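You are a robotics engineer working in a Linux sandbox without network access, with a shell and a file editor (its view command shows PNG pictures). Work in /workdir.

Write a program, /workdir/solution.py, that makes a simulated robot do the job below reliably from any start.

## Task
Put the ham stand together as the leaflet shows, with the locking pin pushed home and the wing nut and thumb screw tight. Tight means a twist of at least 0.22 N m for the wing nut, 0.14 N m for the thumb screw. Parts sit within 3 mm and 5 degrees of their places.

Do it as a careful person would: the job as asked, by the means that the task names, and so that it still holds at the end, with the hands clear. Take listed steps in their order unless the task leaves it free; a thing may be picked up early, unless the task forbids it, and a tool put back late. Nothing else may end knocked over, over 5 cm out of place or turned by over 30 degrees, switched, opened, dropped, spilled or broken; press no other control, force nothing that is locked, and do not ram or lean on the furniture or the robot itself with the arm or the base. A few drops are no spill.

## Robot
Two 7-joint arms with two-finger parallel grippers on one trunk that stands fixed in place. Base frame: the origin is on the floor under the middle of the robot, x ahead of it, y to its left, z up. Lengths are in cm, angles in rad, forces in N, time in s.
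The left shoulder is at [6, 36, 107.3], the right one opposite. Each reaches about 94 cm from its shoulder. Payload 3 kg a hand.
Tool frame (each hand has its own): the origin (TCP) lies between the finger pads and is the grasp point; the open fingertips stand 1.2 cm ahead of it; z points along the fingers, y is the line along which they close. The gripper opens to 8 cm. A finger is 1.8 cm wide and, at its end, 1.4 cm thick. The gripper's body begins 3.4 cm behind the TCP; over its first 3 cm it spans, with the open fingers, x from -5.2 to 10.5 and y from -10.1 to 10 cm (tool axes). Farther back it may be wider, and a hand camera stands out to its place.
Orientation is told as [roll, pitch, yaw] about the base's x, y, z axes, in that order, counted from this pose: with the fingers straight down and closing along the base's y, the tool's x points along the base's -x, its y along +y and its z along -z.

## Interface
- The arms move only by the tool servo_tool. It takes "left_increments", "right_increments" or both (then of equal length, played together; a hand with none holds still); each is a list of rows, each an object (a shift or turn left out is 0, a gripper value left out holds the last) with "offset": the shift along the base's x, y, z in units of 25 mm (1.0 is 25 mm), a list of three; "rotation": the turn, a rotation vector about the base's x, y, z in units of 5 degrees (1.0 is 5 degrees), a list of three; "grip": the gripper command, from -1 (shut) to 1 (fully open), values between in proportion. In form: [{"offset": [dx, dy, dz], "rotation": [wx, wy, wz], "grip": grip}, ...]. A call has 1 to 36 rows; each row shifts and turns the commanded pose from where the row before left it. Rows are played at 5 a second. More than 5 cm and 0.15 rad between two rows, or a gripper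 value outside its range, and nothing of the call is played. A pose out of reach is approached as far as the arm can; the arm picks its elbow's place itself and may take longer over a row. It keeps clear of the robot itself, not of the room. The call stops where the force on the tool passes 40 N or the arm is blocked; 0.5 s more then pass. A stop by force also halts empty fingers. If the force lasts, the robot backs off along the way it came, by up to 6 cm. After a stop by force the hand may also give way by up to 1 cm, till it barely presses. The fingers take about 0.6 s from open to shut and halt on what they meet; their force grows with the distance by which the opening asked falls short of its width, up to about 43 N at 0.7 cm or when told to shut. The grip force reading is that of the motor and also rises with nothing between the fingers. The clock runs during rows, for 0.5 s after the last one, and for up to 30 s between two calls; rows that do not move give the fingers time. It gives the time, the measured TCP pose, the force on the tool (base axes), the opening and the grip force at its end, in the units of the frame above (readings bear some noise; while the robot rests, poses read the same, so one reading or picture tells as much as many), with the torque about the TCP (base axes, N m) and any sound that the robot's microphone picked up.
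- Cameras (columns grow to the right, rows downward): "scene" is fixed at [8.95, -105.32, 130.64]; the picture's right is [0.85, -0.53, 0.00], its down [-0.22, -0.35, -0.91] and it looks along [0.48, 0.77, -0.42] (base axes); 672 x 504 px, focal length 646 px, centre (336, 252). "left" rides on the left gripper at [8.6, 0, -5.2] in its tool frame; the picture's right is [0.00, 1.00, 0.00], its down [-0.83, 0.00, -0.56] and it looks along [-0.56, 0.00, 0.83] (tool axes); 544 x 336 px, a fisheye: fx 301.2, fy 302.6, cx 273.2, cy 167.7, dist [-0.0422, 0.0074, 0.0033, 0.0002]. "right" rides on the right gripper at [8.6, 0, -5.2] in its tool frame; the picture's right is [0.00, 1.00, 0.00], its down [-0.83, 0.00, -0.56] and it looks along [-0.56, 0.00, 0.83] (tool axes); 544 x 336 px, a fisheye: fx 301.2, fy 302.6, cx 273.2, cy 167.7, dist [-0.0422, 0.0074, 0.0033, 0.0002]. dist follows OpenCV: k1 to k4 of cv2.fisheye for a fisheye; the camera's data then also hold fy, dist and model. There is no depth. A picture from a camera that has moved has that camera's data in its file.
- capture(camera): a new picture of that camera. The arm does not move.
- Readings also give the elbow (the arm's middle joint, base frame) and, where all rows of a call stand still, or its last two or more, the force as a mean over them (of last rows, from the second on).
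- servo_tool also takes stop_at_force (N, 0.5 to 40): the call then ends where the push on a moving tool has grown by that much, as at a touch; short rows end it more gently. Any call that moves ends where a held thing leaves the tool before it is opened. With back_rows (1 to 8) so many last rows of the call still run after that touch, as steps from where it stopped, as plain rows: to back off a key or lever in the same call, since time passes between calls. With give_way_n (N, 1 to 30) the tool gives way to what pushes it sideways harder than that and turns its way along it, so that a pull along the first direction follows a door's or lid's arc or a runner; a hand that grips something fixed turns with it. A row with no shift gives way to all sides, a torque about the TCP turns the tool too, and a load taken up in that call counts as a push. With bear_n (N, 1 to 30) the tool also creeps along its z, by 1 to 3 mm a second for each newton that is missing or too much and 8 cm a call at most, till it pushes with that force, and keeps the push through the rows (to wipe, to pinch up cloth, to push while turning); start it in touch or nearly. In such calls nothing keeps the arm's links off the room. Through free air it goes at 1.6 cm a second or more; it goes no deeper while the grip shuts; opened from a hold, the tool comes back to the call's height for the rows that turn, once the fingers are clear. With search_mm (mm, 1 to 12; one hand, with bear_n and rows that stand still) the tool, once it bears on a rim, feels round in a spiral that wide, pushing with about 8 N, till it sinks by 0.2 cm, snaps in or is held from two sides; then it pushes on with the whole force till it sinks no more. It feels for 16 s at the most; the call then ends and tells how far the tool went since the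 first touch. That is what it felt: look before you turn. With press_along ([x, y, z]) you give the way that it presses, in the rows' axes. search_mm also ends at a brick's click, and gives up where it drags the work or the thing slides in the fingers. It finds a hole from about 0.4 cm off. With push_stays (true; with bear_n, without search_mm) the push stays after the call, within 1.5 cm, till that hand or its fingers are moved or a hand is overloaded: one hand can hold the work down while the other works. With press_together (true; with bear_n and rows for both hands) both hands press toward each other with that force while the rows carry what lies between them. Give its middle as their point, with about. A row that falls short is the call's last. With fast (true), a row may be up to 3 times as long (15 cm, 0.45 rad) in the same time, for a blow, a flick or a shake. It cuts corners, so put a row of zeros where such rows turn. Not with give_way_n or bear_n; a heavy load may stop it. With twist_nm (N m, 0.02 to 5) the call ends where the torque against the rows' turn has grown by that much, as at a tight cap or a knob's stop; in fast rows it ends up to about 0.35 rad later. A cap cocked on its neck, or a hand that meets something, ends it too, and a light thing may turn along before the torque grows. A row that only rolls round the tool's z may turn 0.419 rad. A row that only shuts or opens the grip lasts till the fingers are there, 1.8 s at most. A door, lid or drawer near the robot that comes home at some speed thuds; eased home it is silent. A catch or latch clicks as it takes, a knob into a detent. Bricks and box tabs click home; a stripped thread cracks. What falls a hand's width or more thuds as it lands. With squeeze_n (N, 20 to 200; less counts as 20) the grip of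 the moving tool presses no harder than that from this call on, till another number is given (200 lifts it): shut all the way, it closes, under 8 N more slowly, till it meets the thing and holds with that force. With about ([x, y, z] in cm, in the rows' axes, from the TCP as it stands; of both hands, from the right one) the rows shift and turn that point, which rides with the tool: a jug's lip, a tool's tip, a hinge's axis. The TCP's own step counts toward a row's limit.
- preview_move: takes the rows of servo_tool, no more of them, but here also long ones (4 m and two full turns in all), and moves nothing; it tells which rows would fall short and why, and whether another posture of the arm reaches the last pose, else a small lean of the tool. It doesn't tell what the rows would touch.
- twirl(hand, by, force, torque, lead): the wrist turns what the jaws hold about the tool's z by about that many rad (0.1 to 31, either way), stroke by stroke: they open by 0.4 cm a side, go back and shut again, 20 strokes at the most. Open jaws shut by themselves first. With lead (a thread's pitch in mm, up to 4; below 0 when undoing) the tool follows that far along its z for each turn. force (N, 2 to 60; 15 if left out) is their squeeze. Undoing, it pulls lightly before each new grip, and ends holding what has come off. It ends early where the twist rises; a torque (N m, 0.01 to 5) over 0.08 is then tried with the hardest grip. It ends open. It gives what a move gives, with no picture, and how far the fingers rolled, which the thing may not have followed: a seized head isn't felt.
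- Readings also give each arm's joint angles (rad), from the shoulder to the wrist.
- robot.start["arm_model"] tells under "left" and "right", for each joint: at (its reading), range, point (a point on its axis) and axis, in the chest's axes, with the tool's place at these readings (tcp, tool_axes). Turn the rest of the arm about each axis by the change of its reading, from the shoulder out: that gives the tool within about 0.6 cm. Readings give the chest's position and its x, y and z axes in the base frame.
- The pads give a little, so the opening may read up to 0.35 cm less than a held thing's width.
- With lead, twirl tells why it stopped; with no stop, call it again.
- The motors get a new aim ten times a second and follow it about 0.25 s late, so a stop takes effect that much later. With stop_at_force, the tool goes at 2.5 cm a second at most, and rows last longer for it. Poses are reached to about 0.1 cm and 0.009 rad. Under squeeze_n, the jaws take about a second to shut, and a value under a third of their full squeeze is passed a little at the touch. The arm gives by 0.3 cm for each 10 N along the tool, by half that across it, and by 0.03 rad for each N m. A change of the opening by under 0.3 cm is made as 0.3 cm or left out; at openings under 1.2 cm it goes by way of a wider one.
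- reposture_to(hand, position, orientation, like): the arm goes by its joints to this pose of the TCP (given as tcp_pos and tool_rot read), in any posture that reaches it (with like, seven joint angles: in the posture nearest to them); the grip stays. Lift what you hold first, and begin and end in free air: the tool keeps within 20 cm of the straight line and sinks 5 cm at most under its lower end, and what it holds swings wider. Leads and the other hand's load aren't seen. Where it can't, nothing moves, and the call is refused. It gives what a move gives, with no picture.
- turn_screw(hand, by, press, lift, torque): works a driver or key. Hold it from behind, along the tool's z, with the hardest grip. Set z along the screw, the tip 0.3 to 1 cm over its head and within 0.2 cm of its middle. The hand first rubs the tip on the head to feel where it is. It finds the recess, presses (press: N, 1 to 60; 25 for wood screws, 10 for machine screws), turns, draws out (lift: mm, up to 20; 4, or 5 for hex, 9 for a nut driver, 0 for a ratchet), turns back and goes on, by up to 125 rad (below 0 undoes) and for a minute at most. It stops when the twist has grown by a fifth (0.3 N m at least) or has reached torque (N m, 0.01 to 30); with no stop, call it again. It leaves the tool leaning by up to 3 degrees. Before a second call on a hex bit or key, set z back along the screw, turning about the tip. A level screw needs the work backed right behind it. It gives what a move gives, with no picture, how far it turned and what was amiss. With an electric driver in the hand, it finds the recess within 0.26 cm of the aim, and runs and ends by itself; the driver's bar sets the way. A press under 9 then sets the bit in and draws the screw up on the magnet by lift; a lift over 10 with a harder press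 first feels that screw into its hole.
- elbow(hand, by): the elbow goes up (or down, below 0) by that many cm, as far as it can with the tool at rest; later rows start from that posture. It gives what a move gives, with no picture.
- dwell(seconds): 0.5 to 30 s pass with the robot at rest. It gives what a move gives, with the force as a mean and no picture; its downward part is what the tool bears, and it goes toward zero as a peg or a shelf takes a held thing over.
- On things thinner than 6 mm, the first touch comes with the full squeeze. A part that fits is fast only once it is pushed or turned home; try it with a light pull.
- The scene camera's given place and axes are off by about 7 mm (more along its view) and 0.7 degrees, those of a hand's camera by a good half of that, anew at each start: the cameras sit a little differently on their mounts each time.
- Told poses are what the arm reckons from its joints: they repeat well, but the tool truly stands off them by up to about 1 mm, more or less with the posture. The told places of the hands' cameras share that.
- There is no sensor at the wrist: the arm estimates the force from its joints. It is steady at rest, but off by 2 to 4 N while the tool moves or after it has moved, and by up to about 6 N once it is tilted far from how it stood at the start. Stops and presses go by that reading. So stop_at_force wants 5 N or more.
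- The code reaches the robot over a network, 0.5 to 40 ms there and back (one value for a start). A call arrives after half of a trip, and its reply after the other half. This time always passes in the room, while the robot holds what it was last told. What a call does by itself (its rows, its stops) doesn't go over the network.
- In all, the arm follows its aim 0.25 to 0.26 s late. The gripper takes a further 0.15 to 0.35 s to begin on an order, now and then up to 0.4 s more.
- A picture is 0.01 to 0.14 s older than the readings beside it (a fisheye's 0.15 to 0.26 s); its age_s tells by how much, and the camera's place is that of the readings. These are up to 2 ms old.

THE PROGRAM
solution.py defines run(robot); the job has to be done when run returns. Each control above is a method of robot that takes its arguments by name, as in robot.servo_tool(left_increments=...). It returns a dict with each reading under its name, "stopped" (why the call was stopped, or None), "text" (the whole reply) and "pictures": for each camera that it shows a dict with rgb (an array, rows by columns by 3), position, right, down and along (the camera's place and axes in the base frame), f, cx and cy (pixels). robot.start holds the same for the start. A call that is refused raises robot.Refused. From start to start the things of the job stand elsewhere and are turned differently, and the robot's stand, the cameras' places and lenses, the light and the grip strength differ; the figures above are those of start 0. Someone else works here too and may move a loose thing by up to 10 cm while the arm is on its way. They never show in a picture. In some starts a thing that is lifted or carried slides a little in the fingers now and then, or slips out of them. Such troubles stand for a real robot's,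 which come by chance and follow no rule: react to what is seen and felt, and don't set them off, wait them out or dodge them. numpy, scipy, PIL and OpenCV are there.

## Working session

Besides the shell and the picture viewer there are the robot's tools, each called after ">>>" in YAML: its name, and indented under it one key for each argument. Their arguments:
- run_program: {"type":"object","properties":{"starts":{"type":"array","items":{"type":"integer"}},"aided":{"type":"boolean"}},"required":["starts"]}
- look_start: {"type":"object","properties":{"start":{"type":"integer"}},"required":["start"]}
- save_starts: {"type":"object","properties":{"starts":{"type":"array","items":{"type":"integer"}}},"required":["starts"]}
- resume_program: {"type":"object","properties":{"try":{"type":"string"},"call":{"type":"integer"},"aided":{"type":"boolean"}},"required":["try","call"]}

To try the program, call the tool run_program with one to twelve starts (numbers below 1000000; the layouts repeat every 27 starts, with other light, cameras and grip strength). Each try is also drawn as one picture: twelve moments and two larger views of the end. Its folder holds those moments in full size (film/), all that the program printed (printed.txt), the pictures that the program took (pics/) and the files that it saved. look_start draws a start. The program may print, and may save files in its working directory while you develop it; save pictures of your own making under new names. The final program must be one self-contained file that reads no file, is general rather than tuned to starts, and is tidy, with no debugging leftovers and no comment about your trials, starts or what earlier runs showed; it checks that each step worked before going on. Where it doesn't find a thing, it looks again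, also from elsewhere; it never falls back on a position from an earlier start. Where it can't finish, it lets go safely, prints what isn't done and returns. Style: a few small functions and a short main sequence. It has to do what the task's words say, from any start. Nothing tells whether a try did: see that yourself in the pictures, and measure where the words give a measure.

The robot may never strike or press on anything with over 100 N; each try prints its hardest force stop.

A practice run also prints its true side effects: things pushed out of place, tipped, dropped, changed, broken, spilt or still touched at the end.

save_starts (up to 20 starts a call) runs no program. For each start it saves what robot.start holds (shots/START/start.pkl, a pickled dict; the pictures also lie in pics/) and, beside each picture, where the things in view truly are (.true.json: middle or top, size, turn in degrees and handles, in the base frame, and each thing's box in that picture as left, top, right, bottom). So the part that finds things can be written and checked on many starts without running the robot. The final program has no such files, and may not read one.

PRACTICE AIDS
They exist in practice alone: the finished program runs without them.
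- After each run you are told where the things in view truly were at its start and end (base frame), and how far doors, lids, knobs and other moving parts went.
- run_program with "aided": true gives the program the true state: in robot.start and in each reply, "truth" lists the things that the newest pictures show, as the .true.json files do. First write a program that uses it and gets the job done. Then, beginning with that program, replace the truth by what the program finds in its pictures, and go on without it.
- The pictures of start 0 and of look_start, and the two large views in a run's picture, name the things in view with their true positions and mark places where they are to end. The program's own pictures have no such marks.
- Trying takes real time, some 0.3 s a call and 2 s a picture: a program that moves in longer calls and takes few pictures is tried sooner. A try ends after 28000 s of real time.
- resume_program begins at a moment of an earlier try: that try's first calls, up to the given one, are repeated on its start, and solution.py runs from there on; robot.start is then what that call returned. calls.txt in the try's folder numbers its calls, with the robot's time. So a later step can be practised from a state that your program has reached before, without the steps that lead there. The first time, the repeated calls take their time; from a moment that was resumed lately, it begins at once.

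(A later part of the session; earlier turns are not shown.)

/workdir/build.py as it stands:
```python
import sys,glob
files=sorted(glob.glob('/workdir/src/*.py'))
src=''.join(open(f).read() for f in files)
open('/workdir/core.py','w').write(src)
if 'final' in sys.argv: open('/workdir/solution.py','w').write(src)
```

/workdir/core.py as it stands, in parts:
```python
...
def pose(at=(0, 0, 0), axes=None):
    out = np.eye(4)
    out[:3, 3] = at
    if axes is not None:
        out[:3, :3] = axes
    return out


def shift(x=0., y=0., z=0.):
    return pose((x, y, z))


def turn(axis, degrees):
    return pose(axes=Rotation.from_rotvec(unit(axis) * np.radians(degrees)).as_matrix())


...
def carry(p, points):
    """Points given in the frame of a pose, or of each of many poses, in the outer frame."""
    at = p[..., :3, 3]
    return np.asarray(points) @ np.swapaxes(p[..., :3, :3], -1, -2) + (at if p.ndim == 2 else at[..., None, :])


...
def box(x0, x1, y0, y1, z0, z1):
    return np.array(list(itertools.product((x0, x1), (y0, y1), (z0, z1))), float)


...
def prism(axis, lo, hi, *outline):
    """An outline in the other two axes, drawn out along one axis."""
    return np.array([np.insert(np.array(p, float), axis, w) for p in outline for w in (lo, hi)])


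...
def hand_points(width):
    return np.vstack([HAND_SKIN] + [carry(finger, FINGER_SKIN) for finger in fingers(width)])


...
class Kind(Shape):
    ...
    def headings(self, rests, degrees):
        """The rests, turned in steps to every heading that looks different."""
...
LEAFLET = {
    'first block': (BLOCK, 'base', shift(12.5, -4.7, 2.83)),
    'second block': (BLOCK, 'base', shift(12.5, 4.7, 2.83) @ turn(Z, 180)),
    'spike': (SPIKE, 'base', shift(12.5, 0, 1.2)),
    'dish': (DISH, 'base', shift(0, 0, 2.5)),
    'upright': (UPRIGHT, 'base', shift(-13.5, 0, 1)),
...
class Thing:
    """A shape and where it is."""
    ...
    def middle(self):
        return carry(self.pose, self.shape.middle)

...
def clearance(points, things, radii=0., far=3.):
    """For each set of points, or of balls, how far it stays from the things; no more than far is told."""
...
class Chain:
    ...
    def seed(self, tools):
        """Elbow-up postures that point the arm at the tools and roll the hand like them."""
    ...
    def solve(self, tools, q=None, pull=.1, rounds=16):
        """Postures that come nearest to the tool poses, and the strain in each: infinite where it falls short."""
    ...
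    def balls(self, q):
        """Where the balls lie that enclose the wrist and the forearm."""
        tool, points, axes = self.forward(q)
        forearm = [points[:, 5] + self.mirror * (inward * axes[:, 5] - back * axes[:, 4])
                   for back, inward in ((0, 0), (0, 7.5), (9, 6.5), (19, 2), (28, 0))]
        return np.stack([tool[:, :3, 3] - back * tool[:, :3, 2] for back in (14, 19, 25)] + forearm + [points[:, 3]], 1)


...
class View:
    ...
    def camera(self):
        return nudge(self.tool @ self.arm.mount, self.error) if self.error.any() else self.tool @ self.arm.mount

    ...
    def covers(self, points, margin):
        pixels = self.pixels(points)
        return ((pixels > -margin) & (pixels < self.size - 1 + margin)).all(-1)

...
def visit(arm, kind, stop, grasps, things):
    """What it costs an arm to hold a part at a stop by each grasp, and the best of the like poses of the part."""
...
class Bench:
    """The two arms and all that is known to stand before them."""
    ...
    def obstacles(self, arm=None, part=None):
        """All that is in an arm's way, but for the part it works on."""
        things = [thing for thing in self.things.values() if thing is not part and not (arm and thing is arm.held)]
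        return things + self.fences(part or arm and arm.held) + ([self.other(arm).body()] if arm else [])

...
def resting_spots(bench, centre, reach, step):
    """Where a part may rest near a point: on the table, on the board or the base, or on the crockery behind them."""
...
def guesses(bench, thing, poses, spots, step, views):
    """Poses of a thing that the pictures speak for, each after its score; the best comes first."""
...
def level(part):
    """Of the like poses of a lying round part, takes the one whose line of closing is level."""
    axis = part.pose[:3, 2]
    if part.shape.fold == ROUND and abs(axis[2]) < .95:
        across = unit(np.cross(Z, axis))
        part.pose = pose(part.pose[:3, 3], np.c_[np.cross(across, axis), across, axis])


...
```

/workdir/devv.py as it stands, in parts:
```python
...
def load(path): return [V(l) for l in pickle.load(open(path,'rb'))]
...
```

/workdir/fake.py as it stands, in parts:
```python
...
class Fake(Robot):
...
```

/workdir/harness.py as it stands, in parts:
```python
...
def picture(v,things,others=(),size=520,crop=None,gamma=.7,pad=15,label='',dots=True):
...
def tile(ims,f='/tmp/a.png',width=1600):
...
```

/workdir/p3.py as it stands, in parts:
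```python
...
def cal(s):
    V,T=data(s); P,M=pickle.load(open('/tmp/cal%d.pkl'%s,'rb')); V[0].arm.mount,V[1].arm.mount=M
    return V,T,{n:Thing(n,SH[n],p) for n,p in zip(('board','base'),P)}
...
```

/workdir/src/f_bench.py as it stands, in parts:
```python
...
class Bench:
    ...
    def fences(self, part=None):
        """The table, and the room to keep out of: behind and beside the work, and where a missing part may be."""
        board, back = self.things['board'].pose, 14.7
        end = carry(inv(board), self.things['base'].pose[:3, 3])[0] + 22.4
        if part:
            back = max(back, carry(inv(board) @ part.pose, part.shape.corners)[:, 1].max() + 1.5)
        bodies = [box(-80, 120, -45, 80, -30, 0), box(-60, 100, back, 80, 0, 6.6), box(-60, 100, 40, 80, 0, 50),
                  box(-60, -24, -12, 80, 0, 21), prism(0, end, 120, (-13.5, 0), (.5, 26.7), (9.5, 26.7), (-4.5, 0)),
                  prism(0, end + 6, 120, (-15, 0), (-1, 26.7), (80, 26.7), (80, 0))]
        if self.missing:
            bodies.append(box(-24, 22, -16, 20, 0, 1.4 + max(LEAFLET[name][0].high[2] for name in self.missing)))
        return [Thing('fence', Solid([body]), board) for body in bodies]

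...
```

```bash
cd /workdir; cat > why.py <<'E'
"offline: why grasps fail.  why.py LAYOUT PART [src|tgt]"
from fake import *
import warnings; warnings.simplefilter('ignore')
def setup(s,name):
    bench=Bench(Fake(s)); seed(bench,s)
    for n,(kind,on,place) in LEAFLET.items():
        if n[:3]==name[:3]: break
        bench.things[n].pose=bench.things[on].pose@place
    G=bench.things[on].pose@place; way=kind.stroke+1.2
    if kind is NUT: G=G@turn(Z,90)
    if kind is PIN: G=G@shift(z=3.3); way-=3.3
    part=bench.things[n]; level(part); return bench,part,Stop(part.pose,LIFT,0),Stop(G,G[:3,2]*way,0)
def table(bench,part,stop,label,show=8):
    things=bench.obstacles(None,part); k=part.shape; out={}
    for arm in bench.arms:
        c,likes=visit(arm,k,stop,k.grasps,things); out[arm.side]=c; groups={}
        for g,x in zip(k.grasps,c):
            if np.isfinite(x):
                key=(tuple((g.tool[:3,1]).round().astype(int).tolist()),int(round(np.degrees(np.arctan2(g.tool[:3,2]@np.cross(abs(g.tool[:3,1]),-Z),-g.tool[2,2]))))); groups[key]=min(groups.get(key,99),x)
        print(' ',label,arm.side,' '.join('%s%s%d:%.0f'%('-+'[sum(a)>0],'xyz'[np.argmax(np.abs(a))],b,x) for (a,b),x in sorted(groups.items())))
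    return out
if __name__=='__main__':
  for s in map(int,sys.argv[2:]):
    bench,part,a,b=setup(s,sys.argv[1]); print(s,part.name,a.pose[:3,3].round(),b.pose[:3,3].round()); table(bench,part,a,'src'); table(bench,part,b,'tgt')
E
python why.py fir 8 12; python why.py sec 8 24; python why.py upr 12 19;  python why.py win 2 8 12 25; python why.py pin 2 4 22 25
```

```text
8 first block [76.  9. 82.] [ 67. -32.  83.]
  src left -x0:4 -x15:4 -x30:6 -y-15:3 -y0:2 +y0:1 +x0:4 +x15:4 +x30:6 +x45:7
  src right -x15:4 -x30:5 +x15:4 +x30:5 +x45:6 +x60:7
  tgt left 
  tgt right -y-45:3 -y-30:3 -y-15:2 +y-30:4 +y-15:3 +y0:2
12 first block [86.  9. 82.] [ 70. -33.  83.]
  src left -x15:4 -x30:5 +x15:4 +x30:5 +x45:6
  src right 
  tgt left 
  tgt right -y-45:3 -y-30:3 -y-15:2 +y-30:4 +y-15:2 +y0:1
8 second block [76. 17. 82.] [ 76. -32.  83.]
  src left 
  src right 
  tgt left 
  tgt right -x0:3 -x15:0 -y0:2 +y0:4 +x0:3 +x15:0
24 second block [76. 12. 82.] [ 65. -38.  83.]
  src left 
  src right 
  tgt left 
  tgt right -y0:2 -y30:4 +y30:3
12 upright [85. 34. 81.] [74. -7. 81.]
  src left 
  src right 
  tgt left -y-90:3 -y-75:2 -y-60:1 -y-45:1 -y-30:1 +y-90:3 +y-75:2 +y-60:1 +y-45:1 +y-30:1 +y-15:1 +x60:3 +x75:3 +x90:4
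  tgt right -y-30:2 -y-15:0 -y0:0 -y15:0 -y30:1 -y45:1 -y60:1 +y-30:3 +y-15:1 +y0:1 +y15:1 +y30:1 +y45:1 +y60:1
19 upright [85. 34. 81.] [77. -5. 81.]
  src left 
  src right 
  tgt left -y-90:2 -y-75:2 -y-60:1 -y-45:1 -y-30:1 +y-90:2 +y-75:2 +y-60:1 +y-45:1 +y-30:1 +x60:3 +x75:4 +x90:5
  tgt right -y0:0 -y15:0 -y30:1 -y45:1 -y60:1 +y0:1 +y15:1 +y30:1 +y45:1 +y60:1 +x60:4
2 wing nut [53. 10. 81.] [ 68. -32. 102.]
  src left 
  src right 
  tgt left 
  tgt right +x-15:1 +x0:2 +x15:0 +x30:2
8 wing nut [71. 18. 83.] [ 72.  -5. 102.]
  src left 
  src right 
  tgt left +x-90:3 +x-75:2 +x-60:1 +x-45:1 +x-30:1 +x-15:0 +x15:1 +x30:1 +x45:1 +x60:1 +x75:2 +x90:3
  tgt right +x-15:0 +x0:2 +x15:1
12 wing nut [79. 13. 83.] [ 74.  -6. 102.]
  src left +x-120:3 +x120:3
  src right 
  tgt left +x-90:3 +x-75:2 +x-60:1 +x-45:1 +x-30:1 +x-15:1 +x15:2 +x30:1 +x45:1 +x60:1 +x75:2 +x90:3
  tgt right +x-15:0 +x0:2
25 wing nut [56. 11. 83.] [ 72. -43. 102.]
  src left +x-120:2 +x-105:2 +x105:3 +x120:3
  src right +x-120:3 +x-105:3 +x105:2 +x120:2
  tgt left 
  tgt right +x-15:0 +x0:2 +x15:0 +x30:2
2 pin [66. 17. 83.] [ 69. -31.  85.]
  src left +y-120:2 +y-105:3 +y-90:3 +y-75:4 +y-60:7 +y60:7 +y75:4 +y90:3 +y105:3 +y120:2
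  src right +y-105:4 +y-90:2 +y-75:3 +y-60:5 +y60:5 +y75:3 +y90:2 +y105:4
  tgt left 
  tgt right 
4 pin [66. 22. 83.] [ 61. -26.  85.]
  src left +y-120:2 +y-105:3 +y-90:3 +y-75:4 +y-60:7 +y60:7 +y75:4 +y90:3 +y105:3 +y120:2
  src right +y-90:2 +y-75:3 +y-60:5 +y60:5 +y75:3 +y90:2
  tgt left 
  tgt right 
22 pin [65. 22. 83.] [ 73. -26.  85.]
  src left +y-120:2 +y-105:3 +y-90:4 +y-75:5 +y-60:8 +y60:8 +y75:5 +y90:4 +y105:3 +y120:2
  src right +y-90:4 +y-75:3 +y-60:5 +y60:5 +y75:3 +y90:4
  tgt left 
  tgt right 
25 pin [65.  7. 83.] [ 73. -42.  85.]
  src left +y-120:2 +y-105:3 +y-90:4 +y-75:4 +y-60:7 +y60:7 +y75:4 +y90:4 +y105:3 +y120:2
  src right +y-120:2 +y-105:3 +y-90:4 +y-75:4 +y-60:6 +y60:6 +y75:4 +y90:4 +y105:3 +y120:2
  tgt left 
  tgt right 
```

```bash
cd /workdir; cat > why2.py <<'E'
from why import *
def reasons(bench,part,stop,arm,sel=lambda g:True,turns=None):
    things=bench.obstacles(None,part); k=part.shape; rows={}
    for i,t in enumerate(things):
        if t.name=='fence': t.name='f%d'%(i-len(things)+6)
    for g in filter(sel,k.grasps):
      for j,like in enumerate(stop.pose@(k.turns if turns is None else turns)):
        tool=like@g.tool
        if tool[2,2]>.6: continue
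        why=[]; (q,),(c,)=arm.chain.solve(tool[None])
        for lab,m in (('',tool),('b',tool@shift(z=-BACK)),('w',shift(*stop.way)@tool)):
            (q2,),(c2,)=arm.chain.solve(m[None],q,pull=0,rounds=4)
            if np.isinf(c2): why.append('IK'+lab)
            for t in things:
                r=clearance(carry(m[None],hand_points(g.width+SLACK)),[t])[0]; r2=clearance(arm.chain.balls(q2[None]),[t],arm.chain.RADII)[0] if np.isfinite(c2) else 1
                if min(r,r2)<.08: why.append('%s%s%s%.1f'%(t.name[:3],'*'*int(r2<r),lab,min(r,r2)))
            if why: break
        key=('xyz'[np.argmax(abs(g.tool[:3,1]))],*np.round(tool[:3,2],1).tolist())
        sc=sum(1 if 'IK' in w else .1-float(w[w.rindex('-'):]) if '-' in w else .1 for w in why)
        if key not in rows or sc<rows[key][0]: rows[key]=(sc,why,(g.tool[:3,3]).round(1))
    for key,(sc,why,at) in sorted(rows.items(),key=lambda r:r[1][0])[:10]: print('   ',key,at,why)
if __name__=='__main__':
  for s in map(int,sys.argv[4:]):
    bench,part,a,b=setup(s,sys.argv[1]); print(s,part.name); reasons(bench,part,a if sys.argv[2]=='src' else b,bench.arms[sys.argv[3]=='r'])
E
python why2.py upr src l 12; python why2.py pin tgt r 2 4 22; python why2.py win src l 8 2; python why2.py sec src l 8 24; python - <<'E'
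import pickle,numpy as np
print(np.round(pickle.load(open('/workdir/shots/0/start.pkl','rb'))['arm_model']['right']['range'],2).tolist())
E
```

```text
12 upright
    ('y', 0.0, -0.5, -0.9) [ 0.8  0.  19.1] ['f3-0.3']
    ('y', 0.0, 0.0, -1.0) [ 1.   0.  19.2] ['IKb']
    ('y', -0.0, 0.3, -1.0) [ 1.1  0.  19.2] ['IK']
    ('y', -0.0, 0.5, -0.9) [ 1.2  0.  19.1] ['IK']
    ('y', -0.0, 0.7, -0.7) [ 1.5  0.  19.3] ['IK']
    ('y', 0.0, -1.0, 0.0) [ 0.6  0.  18.8] ['IK']
    ('y', 0.0, -1.0, -0.3) [ 0.6  0.  18.9] ['IK']
    ('y', 0.0, -0.9, -0.5) [ 0.7  0.  19. ] ['IK']
    ('y', 0.0, -0.7, -0.7) [ 0.7  0.  19.1] ['IK']
    ('y', 0.0, -0.3, -1.0) [ 0.9  0.  19.2] ['IKb']
2 pin
    ('y', -0.2, -0.5, -0.8) [0.9 0.  7.2] ['upr*-0.9']
    ('y', -0.5, -0.0, -0.9) [-0.8  0.   7.5] ['IK', 'upr-0.2']
    ('y', -0.3, -0.0, -1.0) [0.9 0.  7.2] ['upr*-1.3']
    ('y', -0.5, -0.5, -0.8) [-0.3  0.   7.2] ['IK', 'f1-0.7']
    ('y', 0.0, -0.5, -0.9) [1. 0. 7.] ['upr*-1.7']
    ('y', -0.7, -0.0, -0.7) [-0.7  0.   7.7] ['IK', 'f1-1.2']
    ('y', -0.5, 0.4, -0.8) [-0.3  0.   7.2] ['IK', 'f1-1.5']
    ('y', 0.5, 0.5, -0.8) [0.6 0.  6.7] ['IK', 'bas-0.0', 'upr-1.5']
    ('y', 0.0, -0.0, -1.0) [1. 0. 7.] ['upr*-2.8']
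    ('y', -0.2, -0.8, -0.5) [-0.9  0.   7.2] ['bas-0.3', 'f0-1.8', 'f1*-0.7']
4 pin
    ('y', -0.5, -0.0, -0.9) [0.3 0.  7.2] ['f1-0.2']
    ('y', -0.5, -0.4, -0.7) [0.8 0.  7.5] ['f1-0.4']
    ('y', -0.3, -0.5, -0.8) [0.9 0.  7.2] ['upr*-0.4']
    ('y', -0.5, -0.4, -0.8) [-0.3  0.   7.2] ['upr*w-0.4']
    ('y', -1.0, -0.0, -0.3) [-0.1  0.   7.4] ['IK']
    ('y', -0.9, -0.3, -0.4) [-0.2  0.   7.3] ['IK']
    ('y', -0.9, -0.0, -0.5) [-0.2  0.   7.3] ['IK']
    ('y', -0.9, 0.2, -0.4) [-0.2  0.   7.3] ['IK']
    ('y', -0.7, -0.4, -0.6) [-0.3  0.   7.3] ['IK']
    ('y', -0.7, -0.0, -0.7) [-0.3  0.   7.3] ['IKb']
22 pin
    ('y', -0.3, -0.1, -1.0) [0.9 0.  7.2] ['upr*-1.3', 'f1-0.3']
    ('y', -0.1, -0.5, -0.8) [0.9 0.  7.2] ['upr*-1.5', 'f1-0.2']
    ('y', -0.5, -0.1, -0.9) [-0.8  0.   7.5] ['IK', 'upr-0.2', 'f1-0.6']
    ('y', -0.7, -0.2, -0.7) [-0.7  0.   7.7] ['IK', 'f1-1.2']
    ('y', 0.1, -0.5, -0.9) [1. 0. 7.] ['upr*-2.3']
    ('y', 0.5, 0.1, -0.9) [0.8 0.  6.5] ['IK', 'upr-1.4', 'f10.0']
    ('y', 0.7, 0.2, -0.7) [0.5 0.  6.5] ['IK', 'bas-0.0', 'upr-1.3', 'f1-0.1']
    ('y', -0.4, -0.5, -0.8) [-0.8  0.   7.5] ['IK', 'f1-1.7']
    ('y', 0.0, -0.0, -1.0) [1. 0. 7.] ['upr*-2.8', 'f10.0']
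    ('y', 0.6, 0.5, -0.6) [0.7 0.  6.3] ['IK', 'bas-0.5', 'upr-1.5']
8 wing nut
    ('x', 0.0, 0.0, -1.0) [ 0.  -0.8  1.1] ['f1-0.2']
    ('x', 0.0, 0.3, -1.0) [ 0.  -0.7  0.7] ['boa0.1', 'f1-0.1']
    ('x', 0.0, 0.5, -0.8) [ 0.  -0.5  0.5] ['boa-0.1', 'f10.0']
    ('x', -0.0, -0.2, -1.0) [ 0.  -0.9  1.1] ['f1-0.3']
    ('x', -0.0, -0.5, -0.9) [0.  1.  1.3] ['boa-0.1', 'f1-0.4']
    ('x', -0.0, -0.7, -0.7) [0.  0.9 1.6] ['boa-0.2', 'f1-0.6']
    ('x', -0.1, -0.8, -0.5) [0.  0.3 1.5] ['boa-0.6', 'f1-0.8', 'f3*-0.7']
    ('x', 0.1, 0.7, -0.7) [ 0.  -0.1  1.2] ['boa-0.6', 'col*-0.8', 'upr*-0.9', 'f1-0.0']
    ('x', 0.1, 0.9, -0.5) [ 0.  -0.   0.4] ['bas*-1.1', 'boa-0.6', 'upr*-4.4', 'f0-0.1']
    ('x', 0.1, 1.0, 0.3) [0.  0.3 1.1] ['IK', 'boa-0.7', 'f0-5.8']
2 wing nut
    ('x', 0.0, -0.5, -0.9) [ 0.  -0.6  2. ] ['boa-0.6']
    ('x', 0.0, 0.0, -1.0) [ 0.  -0.7  1.6] ['boa-0.6']
    ('x', 0.0, -0.7, -0.7) [0.  0.7 2.3] ['boa-0.7']
    ('x', 0.0, -0.3, -1.0) [ 0.  -0.7  1.8] ['boa-0.7']
    ('x', -0.0, 0.3, -1.0) [ 0.  -0.9  1.4] ['boa-0.7']
    ('x', -0.0, 0.7, -0.7) [ 0.  -0.5  1.1] ['thu-0.3', 'boa-0.6', 'f00.1']
    ('x', -0.0, 0.5, -0.9) [ 0.  -0.3  1.4] ['thu-0.2', 'boa-0.7', 'f0-0.1']
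    ('x', 0.0, -0.9, -0.5) [0.  0.5 2.4] ['boa-0.7', 'f0-0.7']
    ('x', -0.0, 0.9, -0.5) [ 0.  -0.5  0.8] ['bas*-0.5', 'thu-0.3', 'boa-0.7', 'f0-0.7']
    ('x', -0.0, 1.0, -0.3) [ 0.  -0.2  0.7] ['bas-1.2', 'thu-0.5', 'boa-0.7', 'f0-2.6']
8 second block
    ('y', 0.0, 0.0, -1.0) [0.  0.1 1.3] ['upr*-0.7']
    ('y', -0.0, 0.5, -0.9) [0.5 0.1 1.7] ['f1-0.8']
    ('x', 0.3, 0.0, -1.0) [ 0.  -0.7  4.1] ['upr-1.1']
    ('x', 0.7, 0.0, -0.7) [ 0.  -1.3  4.4] ['upr-1.1']
    ('x', 1.0, 0.0, -0.3) [ 0.  -1.5  3.9] ['IK', 'spi0.1', 'col-0.0']
    ('x', 0.0, 0.0, -1.0) [ 0.  -0.6  4.1] ['upr-1.3']
    ('x', 0.5, 0.0, -0.9) [ 0.  -0.9  4.3] ['upr-1.3']
    ('x', -0.3, -0.0, -1.0) [ 0.  -0.5  4.1] ['upr-1.3']
    ('x', 0.9, 0.0, -0.5) [ 0.  -1.4  4.2] ['IK', 'col-0.0', 'upr-0.4']
    ('x', -0.7, -0.0, -0.7) [0.  0.1 4.4] ['IK', 'upr-0.0', 'f1-0.5']
24 second block
    ('x', 0.7, 0.0, -0.7) [ 0.  -1.3  4.4] []
    ('y', 0.0, 0.0, -1.0) [0.  0.1 1.3] ['upr*-0.4']
    ('y', -0.0, 0.5, -0.9) [0.5 0.1 1.7] ['f1-0.8']
    ('x', 0.0, 0.0, -1.0) [ 0.  -0.1  2.2] ['upr-0.9']
    ('x', 0.5, 0.0, -0.9) [ 0.  -1.1  4.5] ['upr-1.0']
    ('x', 0.9, 0.0, -0.5) [ 0.  -1.2  3.5] ['IK', 'col-0.0']
    ('x', 1.0, 0.0, -0.3) [ 0.  -1.   3.8] ['IK', 'col-0.1']
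    ('x', 0.3, 0.0, -1.0) [ 0.  -0.7  4.1] ['upr-1.2']
    ('x', -0.3, -0.0, -1.0) [0.  0.1 2.5] ['upr-1.3']
    ('x', -0.7, -0.0, -0.7) [0.  0.1 4.4] ['IK', 'f1-0.5']
[[-2.86, 2.86], [-1.73, 1.73], [-2.86, 2.86], [0.1, 3.04], [-2.86, 2.86], [-0.58, 3.12], [-3.65, 2.08]]
```

```bash
cd /workdir; python - <<'E'
import json,glob
seen=set()
for s in (0,1,6,8,21):
  T=[t for f in glob.glob(f'/workdir/shots/{s}/pics/*.true.json') for t in json.load(open(f))['things']]
  b=[t for t in T if 'board' in t['name']][0]['centre']
  for t in T:
    if 'ham stand' not in t['name'] and t['name'] not in ('wing nut','thumb screw','cradle block','steel spike','drip dish','upright arm','locking pin','hoof collar','brass washer'):
        k=(t['name'],round(b[1]-t['centre'][1],1),round(t['centre'][0]-b[0],1),t['centre'][2],tuple(t['size']))
        if k not in seen: seen.add(k); print(k)
E
cat > /tmp/x.py <<'E'
import sys; sys.path.insert(0,'/workdir')
from why import *
for s in (2,4,22,25):
    bench,part,a,b=setup(s,'pin'); arm=bench.arms[1]; things=[t for t in bench.obstacles(None,part)]; things.pop(-5)
    G=bench.things['base'].pose@LEAFLET['pin'][2]
    for short in (3.8,3.3,2.3,0):
        res=[]
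        for side in (0,180):
            keys=[(th,ph) for th in range(0,46,5) for ph in range(-45,46,5)]
            tools=[]
            for th,ph in keys:
                g=shift(z=7)@turn(Z,ph)@turn(X,-th)@pose(axes=np.c_[Z,X,Y]*[1,-1,-1])@turn(Z,side)@shift(z=-.95); tools.append(g)
            tools=np.array(tools); room=np.full(len(keys),3.); ok=np.zeros(len(keys))
            for z in (short,(short+6.2)/2,6.2):
                W=G@shift(z=z)@tools; q,c=arm.chain.solve(W); ok=np.maximum(ok,c)
                room=np.minimum(room,np.minimum(clearance(carry(W,hand_points(2.8)),things)+.5,clearance(arm.chain.balls(q),things,arm.chain.RADII)))
            res+=[(round(r,1),k,side,round(c,1)) for r,k,c in zip(room.tolist(),keys,ok.tolist()) if np.isfinite(c)]
        print(s,short,sorted(res,reverse=True)[:4])
print(W[0].round(2), (arm.chain.balls(q[9:10])[0]-W[9,:3,3]).round(1))
E
python /tmp/x.py
```

```text
('coffee pot', -31.0, -2.5, 90.0, (15.4, 10.0, 20.0))
('ripe tomato', 9.0, 18.2, 82.4, (6.4, 6.4, 5.2))
('clay dish on the table', -8.9, 23.7, 81.8, (14.2, 13.5, 3.7))
('ripe tomato', 1.8, 23.6, 82.5, (6.4, 6.4, 5.2))
2 3.8 [(-1.7, (0, -45), 180, 0.1), (-1.7, (0, -45), 0, 0.1), (-1.8, (0, -30), 180, 0.1), (-1.9, (0, -30), 0, 0.1)]
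2 3.3 [(-1.8, (0, -30), 180, 0.1), (-1.8, (0, -45), 180, 0.1), (-1.8, (0, -45), 0, 0.1), (-1.9, (0, -30), 0, 0.1)]
2 2.3 [(-1.8, (0, -30), 180, 0.1), (-1.9, (0, -30), 0, 0.1), (-1.9, (0, -45), 180, 0.1), (-1.9, (0, -45), 0, 0.1)]
2 0 [(-2.1, (0, -45), 180, 0.2), (-2.1, (0, -45), 0, 0.2), (-2.8, (5, -45), 0, 0.2), (-2.9, (5, -45), 180, 0.2)]
4 3.8 [(-1.7, (0, -35), 180, 0.1), (-1.7, (0, -35), 0, 0.1), (-2.0, (5, -35), 180, 0.1), (-2.0, (0, -30), 180, 0.1)]
4 3.3 [(-1.7, (0, -35), 180, 0.1), (-1.7, (0, -35), 0, 0.1), (-2.0, (5, -35), 180, 0.1), (-2.0, (0, -30), 180, 0.1)]
4 2.3 [(-1.7, (0, -35), 180, 0.1), (-1.7, (0, -35), 0, 0.1), (-1.9, (0, -30), 180, 0.1), (-2.0, (0, -30), 0, 0.1)]
4 0 [(-2.6, (0, -45), 180, 0.2), (-2.6, (0, -45), 0, 0.2), (-2.7, (5, -40), 180, 0.2), (-2.7, (5, -40), 0, 0.2)]
22 3.8 [(-1.0, (0, -45), 180, 0.1), (-1.0, (0, -45), 0, 0.1), (-1.8, (5, -45), 180, 0.2), (-1.8, (5, -45), 0, 0.2)]
22 3.3 [(-1.0, (0, -45), 180, 0.1), (-1.0, (0, -45), 0, 0.1), (-1.8, (5, -45), 0, 0.2), (-1.9, (5, -45), 180, 0.2)]
22 2.3 [(-1.1, (0, -45), 0, 0.2), (-1.2, (0, -45), 180, 0.2), (-2.0, (5, -45), 180, 0.2), (-2.0, (5, -45), 0, 0.2)]
22 0 [(-1.4, (0, -45), 180, 0.2), (-1.4, (0, -45), 0, 0.2), (-2.2, (5, -45), 180, 0.2), (-2.2, (5, -45), 0, 0.2)]
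25 3.8 [(-1.0, (0, -45), 180, 0.1), (-1.0, (0, -45), 0, 0.1), (-1.8, (5, -45), 180, 0.2), (-1.9, (5, -45), 0, 0.2)]
25 3.3 [(-1.0, (0, -45), 180, 0.1), (-1.1, (0, -45), 0, 0.1), (-1.9, (5, -45), 180, 0.2), (-1.9, (5, -45), 0, 0.2)]
25 2.3 [(-1.2, (0, -45), 180, 0.2), (-1.2, (0, -45), 0, 0.2), (-1.9, (0, -25), 0, 0.1), (-2.0, (5, -45), 180, 0.2)]
25 0 [(-1.4, (0, -45), 180, 0.2), (-1.5, (0, -45), 0, 0.2), (-2.2, (5, -45), 180, 0.2), (-2.3, (5, -45), 0, 0.2)]
[[ -1.    -0.     0.    82.87]
 [ -0.     0.71  -0.71 -41.73]
 [  0.    -0.71  -0.71  85.87]
 [  0.     0.     0.     1.  ]] [[ -0.   -0.   14. ]
 [ -0.   -0.   19. ]
 [ -0.   -0.   25. ]
 [ -8.8   0.8  20.7]
 [ -8.2   8.2  20.7]
 [-16.1   7.9  25.1]
 [-25.2   4.1  29.9]
 [-33.2   2.8  34.3]
 [-46.2   3.9  32.1]]
```

```bash
cd /workdir; sed -i 's/turn(X,-th)/turn(X,th)/; $d' /tmp/x.py; python /tmp/x.py
```

```text
2 3.8 [(-0.2, (15, -10), 0, 0.1), (-0.4, (15, -25), 180, 0.4), (-0.4, (15, -25), 0, 0.4), (-0.5, (15, -20), 0, 0.2)]
2 3.3 [(-0.4, (15, -25), 180, 0.4), (-0.4, (15, -25), 0, 0.4), (-0.5, (15, -20), 0, 0.2), (-0.6, (15, -10), 0, 0.1)]
2 2.3 [(-0.3, (15, -25), 180, 0.4), (-0.4, (15, -25), 0, 0.4), (-0.7, (10, -45), 180, 0.3), (-0.8, (15, -20), 180, 0.2)]
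2 0 [(-0.8, (15, -20), 0, 0.2), (-0.9, (15, -20), 180, 0.2), (-0.9, (15, -30), 180, 0.6), (-0.9, (15, -30), 0, 0.6)]
4 3.8 [(1.8, (35, -5), 0, 0.6), (1.7, (35, 0), 180, 0.4), (1.7, (35, 0), 0, 0.4), (1.7, (35, -5), 180, 0.6)]
4 3.3 [(1.7, (35, 0), 0, 0.4), (1.6, (30, -20), 0, 0.2), (1.4, (30, -25), 0, 0.3), (1.3, (35, -5), 0, 0.6)]
4 2.3 [(0.9, (35, 0), 0, 0.4), (0.9, (30, -15), 0, 0.1), (0.9, (25, -30), 0, 0.0), (0.8, (25, -30), 180, 0.0)]
4 0 [(0.3, (35, -10), 0, 0.8), (0.2, (30, -30), 180, 0.6), (0.2, (30, -30), 0, 0.6), (0.1, (30, -10), 0, 0.0)]
22 3.8 [(-0.2, (5, -45), 180, 0.6), (-0.2, (5, -45), 0, 0.7), (-1.0, (0, -45), 180, 0.1), (-1.0, (0, -45), 0, 0.1)]
22 3.3 [(-0.6, (5, -45), 180, 0.6), (-0.6, (5, -45), 0, 0.7), (-1.0, (0, -45), 180, 0.1), (-1.0, (0, -45), 0, 0.1)]
22 2.3 [(-0.8, (5, -45), 180, 0.6), (-0.8, (5, -45), 0, 0.7), (-1.1, (0, -45), 0, 0.2), (-1.2, (0, -45), 180, 0.2)]
22 0 [(-1.4, (5, -45), 180, 0.6), (-1.4, (5, -45), 0, 0.7), (-1.4, (0, -45), 180, 0.2), (-1.4, (0, -45), 0, 0.2)]
25 3.8 [(-0.3, (5, -45), 180, 0.5), (-0.3, (5, -45), 0, 0.5), (-1.0, (0, -45), 180, 0.1), (-1.0, (0, -45), 0, 0.1)]
25 3.3 [(-0.6, (5, -45), 180, 0.5), (-0.6, (5, -45), 0, 0.5), (-1.0, (0, -45), 180, 0.1), (-1.1, (0, -45), 0, 0.1)]
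25 2.3 [(-0.8, (5, -45), 180, 0.5), (-0.8, (5, -45), 0, 0.5), (-1.2, (0, -45), 180, 0.2), (-1.2, (0, -45), 0, 0.2)]
25 0 [(-1.4, (5, -45), 180, 0.5), (-1.4, (5, -45), 0, 0.5), (-1.4, (0, -45), 180, 0.2), (-1.5, (0, -45), 0, 0.2)]
```

```bash
cd /workdir; python - <<'E'
s=open('src/f_bench.py').read()
s=s.replace("""        bodies = [box(-80, 120, -45, 80, -30, 0), box(-60, 100, back, 80, 0, 6.6), box(-60, 100, 40, 80, 0, 50),
""","""        bodies = [box(-80, 120, -45, 80, -30, 0), prism(0, -60, 100, (back, 0), (back, 3.8), (back + 1.7, 5.4), (80, 5.4), (80, 0)), box(-60, 100, 40, 80, 0, 50),
""")
open('src/f_bench.py','w').write(s)
E
python build.py; cat > /tmp/x.py <<'E'
import sys; sys.path.insert(0,'/workdir')
from why import *
keys=[(th,ph,side) for th in range(0,46,5) for ph in range(-40,41,10) for side in (0,180)]
tools=np.array([shift(z=7)@turn(Z,ph)@turn(X,th)@pose(axes=np.c_[Z,X,Y]*[1,-1,-1])@turn(Z,side)@shift(z=-.95) for th,ph,side in keys])
for s in (2,4,22,25):
    bench,part,a,b=setup(s,'pin'); arm=bench.arms[1]; things=bench.obstacles(None,part); B=bench.things['base'].pose
    mv=[t for t in things if t.name in('base','upright','dish','spike','first block','second block')]; P0=[t.pose for t in mv]
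    for sh,rot in ((0,0),(4.5,0),(4.5,-12),(4.5,-25),(4.5,12),(4.5,25),(9,0),(12,0)):
      if B[0,3]-sh<57.5: continue
      M=shift(-sh)@pose(B[:3,3])@turn(Z,rot)@pose(-B[:3,3])
      for t,p in zip(mv,P0): t.pose=M@p
      G=bench.things['base'].pose@LEAFLET['pin'][2]; out=[]
      for short in (3.,0):
            room=np.full(len(keys),3.); r2=room.copy(); ok=np.zeros(len(keys))
            for z in (short,(short+6.2)/2,6.2):
                W=G@shift(z=z)@tools; q,c=arm.chain.solve(W); ok=np.maximum(ok,c)
                room=np.minimum(room,clearance(carry(W,hand_points(2.8)),things)); r2=np.minimum(r2,clearance(arm.chain.balls(q),things,arm.chain.RADII))
            out.append(sorted([(round(min(r,r_),1),round(r_,1),k) for r,r_,k,c in zip(room.tolist(),r2.tolist(),keys,ok.tolist()) if np.isfinite(c)],reverse=True)[:2])
      print(s,sh,rot,*out)
E
python /tmp/x.py
```

```text
2 0 0 [(-0.5, -0.5, (15, -20, 0)), (-0.9, -0.9, (15, -10, 0))] [(-0.8, -0.8, (15, -20, 0)), (-0.9, -0.9, (15, -30, 180))]
2 4.5 0 [(0.3, 1.6, (25, -40, 180)), (0.3, 1.0, (25, 0, 0))] [(-0.1, -0.1, (25, -10, 0)), (-0.5, -0.5, (20, -30, 180))]
2 4.5 -12 [(0.6, 0.7, (30, -30, 180)), (0.3, 0.7, (25, -30, 180))] [(0.2, 0.5, (30, -30, 180)), (-0.1, -0.1, (20, -30, 180))]
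2 4.5 -25 [(-0.7, 1.2, (20, -40, 180)), (-0.7, 1.1, (20, -40, 0))] [(-0.8, 0.4, (30, -40, 180)), (-0.8, 0.3, (30, -40, 0))]
2 4.5 12 [(0.3, 1.0, (25, -30, 180)), (0.3, 0.3, (20, 10, 0))] [(-0.3, -0.0, (25, -20, 0)), (-0.3, -0.3, (25, -10, 0))]
2 4.5 25 [(0.4, 0.4, (20, -10, 0)), (0.3, 1.0, (25, -40, 180))] [(-0.5, -0.5, (20, -20, 0)), (-0.6, -0.6, (15, -20, 0))]
2 9 0 [(0.6, 1.3, (30, -30, 180)), (0.6, 0.6, (40, -20, 180))] [(0.2, 0.5, (30, -30, 180)), (0.1, 0.3, (35, -30, 180))]
4 0 0 [(0.4, 1.7, (35, -10, 180)), (0.4, 1.6, (35, 0, 180))] [(0.2, 0.2, (30, -30, 180)), (-0.3, -0.3, (25, -10, 0))]
22 0 0 [(-1.7, -1.7, (5, -40, 180)), (-1.7, -1.7, (5, -40, 0))] [(-2.0, -2.0, (5, -20, 180)), (-2.0, -2.0, (5, -20, 0))]
22 4.5 0 [(-0.1, -0.1, (15, -20, 0)), (-0.4, -0.4, (15, -10, 0))] [(-0.9, -0.9, (15, -20, 0)), (-1.1, -0.9, (15, -20, 180))]
22 4.5 -12 [(0.3, 1.0, (25, 0, 0)), (0.3, 0.3, (20, -10, 0))] [(-0.5, -0.5, (20, -30, 180)), (-0.5, -0.5, (20, -30, 0))]
22 4.5 -25 [(0.3, 0.3, (25, -30, 180)), (0.1, 0.1, (20, -30, 180))] [(-0.2, -0.2, (25, -30, 180)), (-0.3, -0.3, (20, -30, 180))]
22 4.5 12 [(-0.5, -0.5, (15, -40, 180)), (-0.5, -0.5, (15, -40, 0))] [(-0.7, -0.7, (15, -20, 0)), (-0.9, -0.8, (15, -40, 180))]
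22 4.5 25 [(-0.1, 0.7, (20, -40, 180)), (-0.5, 0.3, (15, -40, 180))] [(-0.9, 0.0, (15, -40, 180)), (-0.9, 0.0, (15, -40, 0))]
22 9 0 [(0.4, 0.4, (20, 10, 0)), (0.3, 1.4, (25, -40, 180))] [(-0.2, -0.2, (25, -10, 0)), (-0.3, 0.0, (25, -20, 0))]
25 0 0 [(-1.8, -1.8, (5, -20, 180)), (-1.8, -1.8, (5, -20, 0))] [(-2.0, -2.0, (5, -20, 180)), (-2.0, -2.0, (5, -20, 0))]
25 4.5 0 [(0.0, 0.0, (20, -20, 0)), (-0.1, -0.1, (15, -20, 0))] [(-0.7, -0.7, (20, -20, 0)), (-0.9, -0.9, (15, -20, 0))]
25 4.5 -12 [(0.0, 0.5, (25, -10, 0)), (-0.2, 0.2, (20, -10, 0))] [(-0.5, -0.5, (20, -30, 180)), (-0.5, -0.5, (20, -30, 0))]
25 4.5 -25 [(-0.5, 0.1, (20, -30, 180)), (-0.5, 0.1, (20, -30, 0))] [(-0.5, -0.2, (25, -30, 180)), (-0.5, -0.2, (25, -30, 0))]
25 4.5 12 [(-0.6, -0.6, (15, -20, 0)), (-0.9, -0.9, (15, -10, 0))] [(-0.7, -0.7, (15, -20, 0)), (-1.0, -1.0, (15, -10, 0))]
25 4.5 25 [(-1.1, -1.1, (15, -20, 180)), (-1.1, -1.1, (15, -20, 0))] [(-1.1, -1.0, (15, -20, 0)), (-1.1, -1.1, (15, -20, 180))]
25 9 0 [(0.6, 1.8, (30, -30, 180)), (0.3, 1.4, (25, -40, 180))] [(0.2, 0.2, (30, -30, 180)), (-0.3, 0.1, (25, -20, 0))]
25 12 0 [(0.7, 1.5, (35, -30, 180)), (0.6, 1.7, (30, -30, 180))] [(0.2, 0.3, (30, -30, 180)), (0.1, 1.6, (35, -30, 180))]
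```

```bash
cd /workdir; cat > p7.py <<'E'
"fitted poses of leaning parts, saved for the offline planner"
from p3 import *
import fake; core.fit=fake.harness._fit
out={}; ims=[]
for s,n in ((2,'wing nut'),(3,'wing nut'),(14,'wing nut'),(18,'wing nut'),(21,'wing nut'),(14,'thumb screw'),(26,'thumb screw'),(8,'thumb screw'),(6,'upright')):
    V,T,K=cal(s); b=Bench(fake.Fake(s)); b.things={**{k:t for k,t in T.items() if k not in(n,'wing nut')},**K}; part=Thing(n,SH[n],None); step=min(1,part.shape.radius/5.6)
    vs=[v for v in V if v.covers(T[n].middle[None],-10)[0]][-6:]
    g=guesses(b,part,part.shape.headings(part.shape.leans,20 if step<1 else 5),resting_spots(b,T[n].middle,1.5,step),step,vs); part.pose=g[0][1]; out[s,n]=part.pose
    print(s,n,round(g[0][0],2),(inv(K['board'].pose)@part.pose)[:3].round(2).tolist())
    vs.sort(key=lambda v:np.linalg.norm(v.camera[:3,3]-part.middle))
    if n=='wing nut': ims+=[picture(v,[part],b.things.values(),260,[part],pad=14,label=str(s),dots=d) for v in vs[:3] for d in (0,1)]
tile(ims); pickle.dump(out,open('/workdir/leaning.pkl','wb'))
E
python p7.py
```

```text
2 wing nut 0.52 [[-0.02, 0.01, -1.0, 12.09], [0.9, 0.43, -0.01, -13.68], [0.43, -0.9, -0.02, 1.05]]
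3 wing nut 0.45 [[-0.26, 0.01, 0.97, 11.29], [0.84, -0.48, 0.23, -13.67], [0.47, 0.87, 0.12, 0.97]]
14 wing nut 0.55 [[-0.98, 0.16, -0.11, 7.72], [0.19, 0.82, -0.54, -13.18], [0.0, -0.55, -0.84, 2.04]]
18 wing nut 0.56 [[-0.07, -0.0, -1.0, 1.09], [-0.9, -0.43, 0.06, -13.72], [-0.42, 0.91, 0.03, 1.02]]
21 wing nut 0.57 [[0.97, 0.2, -0.12, -5.61], [-0.09, -0.12, -0.99, 16.1], [-0.21, 0.97, -0.1, 0.9]]
14 thumb screw 0.53 [[0.61, -0.09, -0.78, 17.94], [-0.79, -0.11, -0.6, -12.0], [-0.03, 0.99, -0.14, 1.93]]
26 thumb screw 0.51 [[0.95, -0.23, -0.23, 15.41], [-0.25, -0.09, -0.96, -10.99], [0.2, 0.97, -0.14, 1.97]]
8 thumb screw 0.48 [[-0.78, 0.22, -0.58, 30.1], [-0.62, -0.3, 0.72, -12.46], [-0.02, 0.93, 0.37, 0.27]]
6 upright 0.59 [[-0.99, -0.0, 0.14, -11.11], [0.14, -0.0, 0.99, 14.01], [-0.0, 1.0, 0.0, 5.07]]
```

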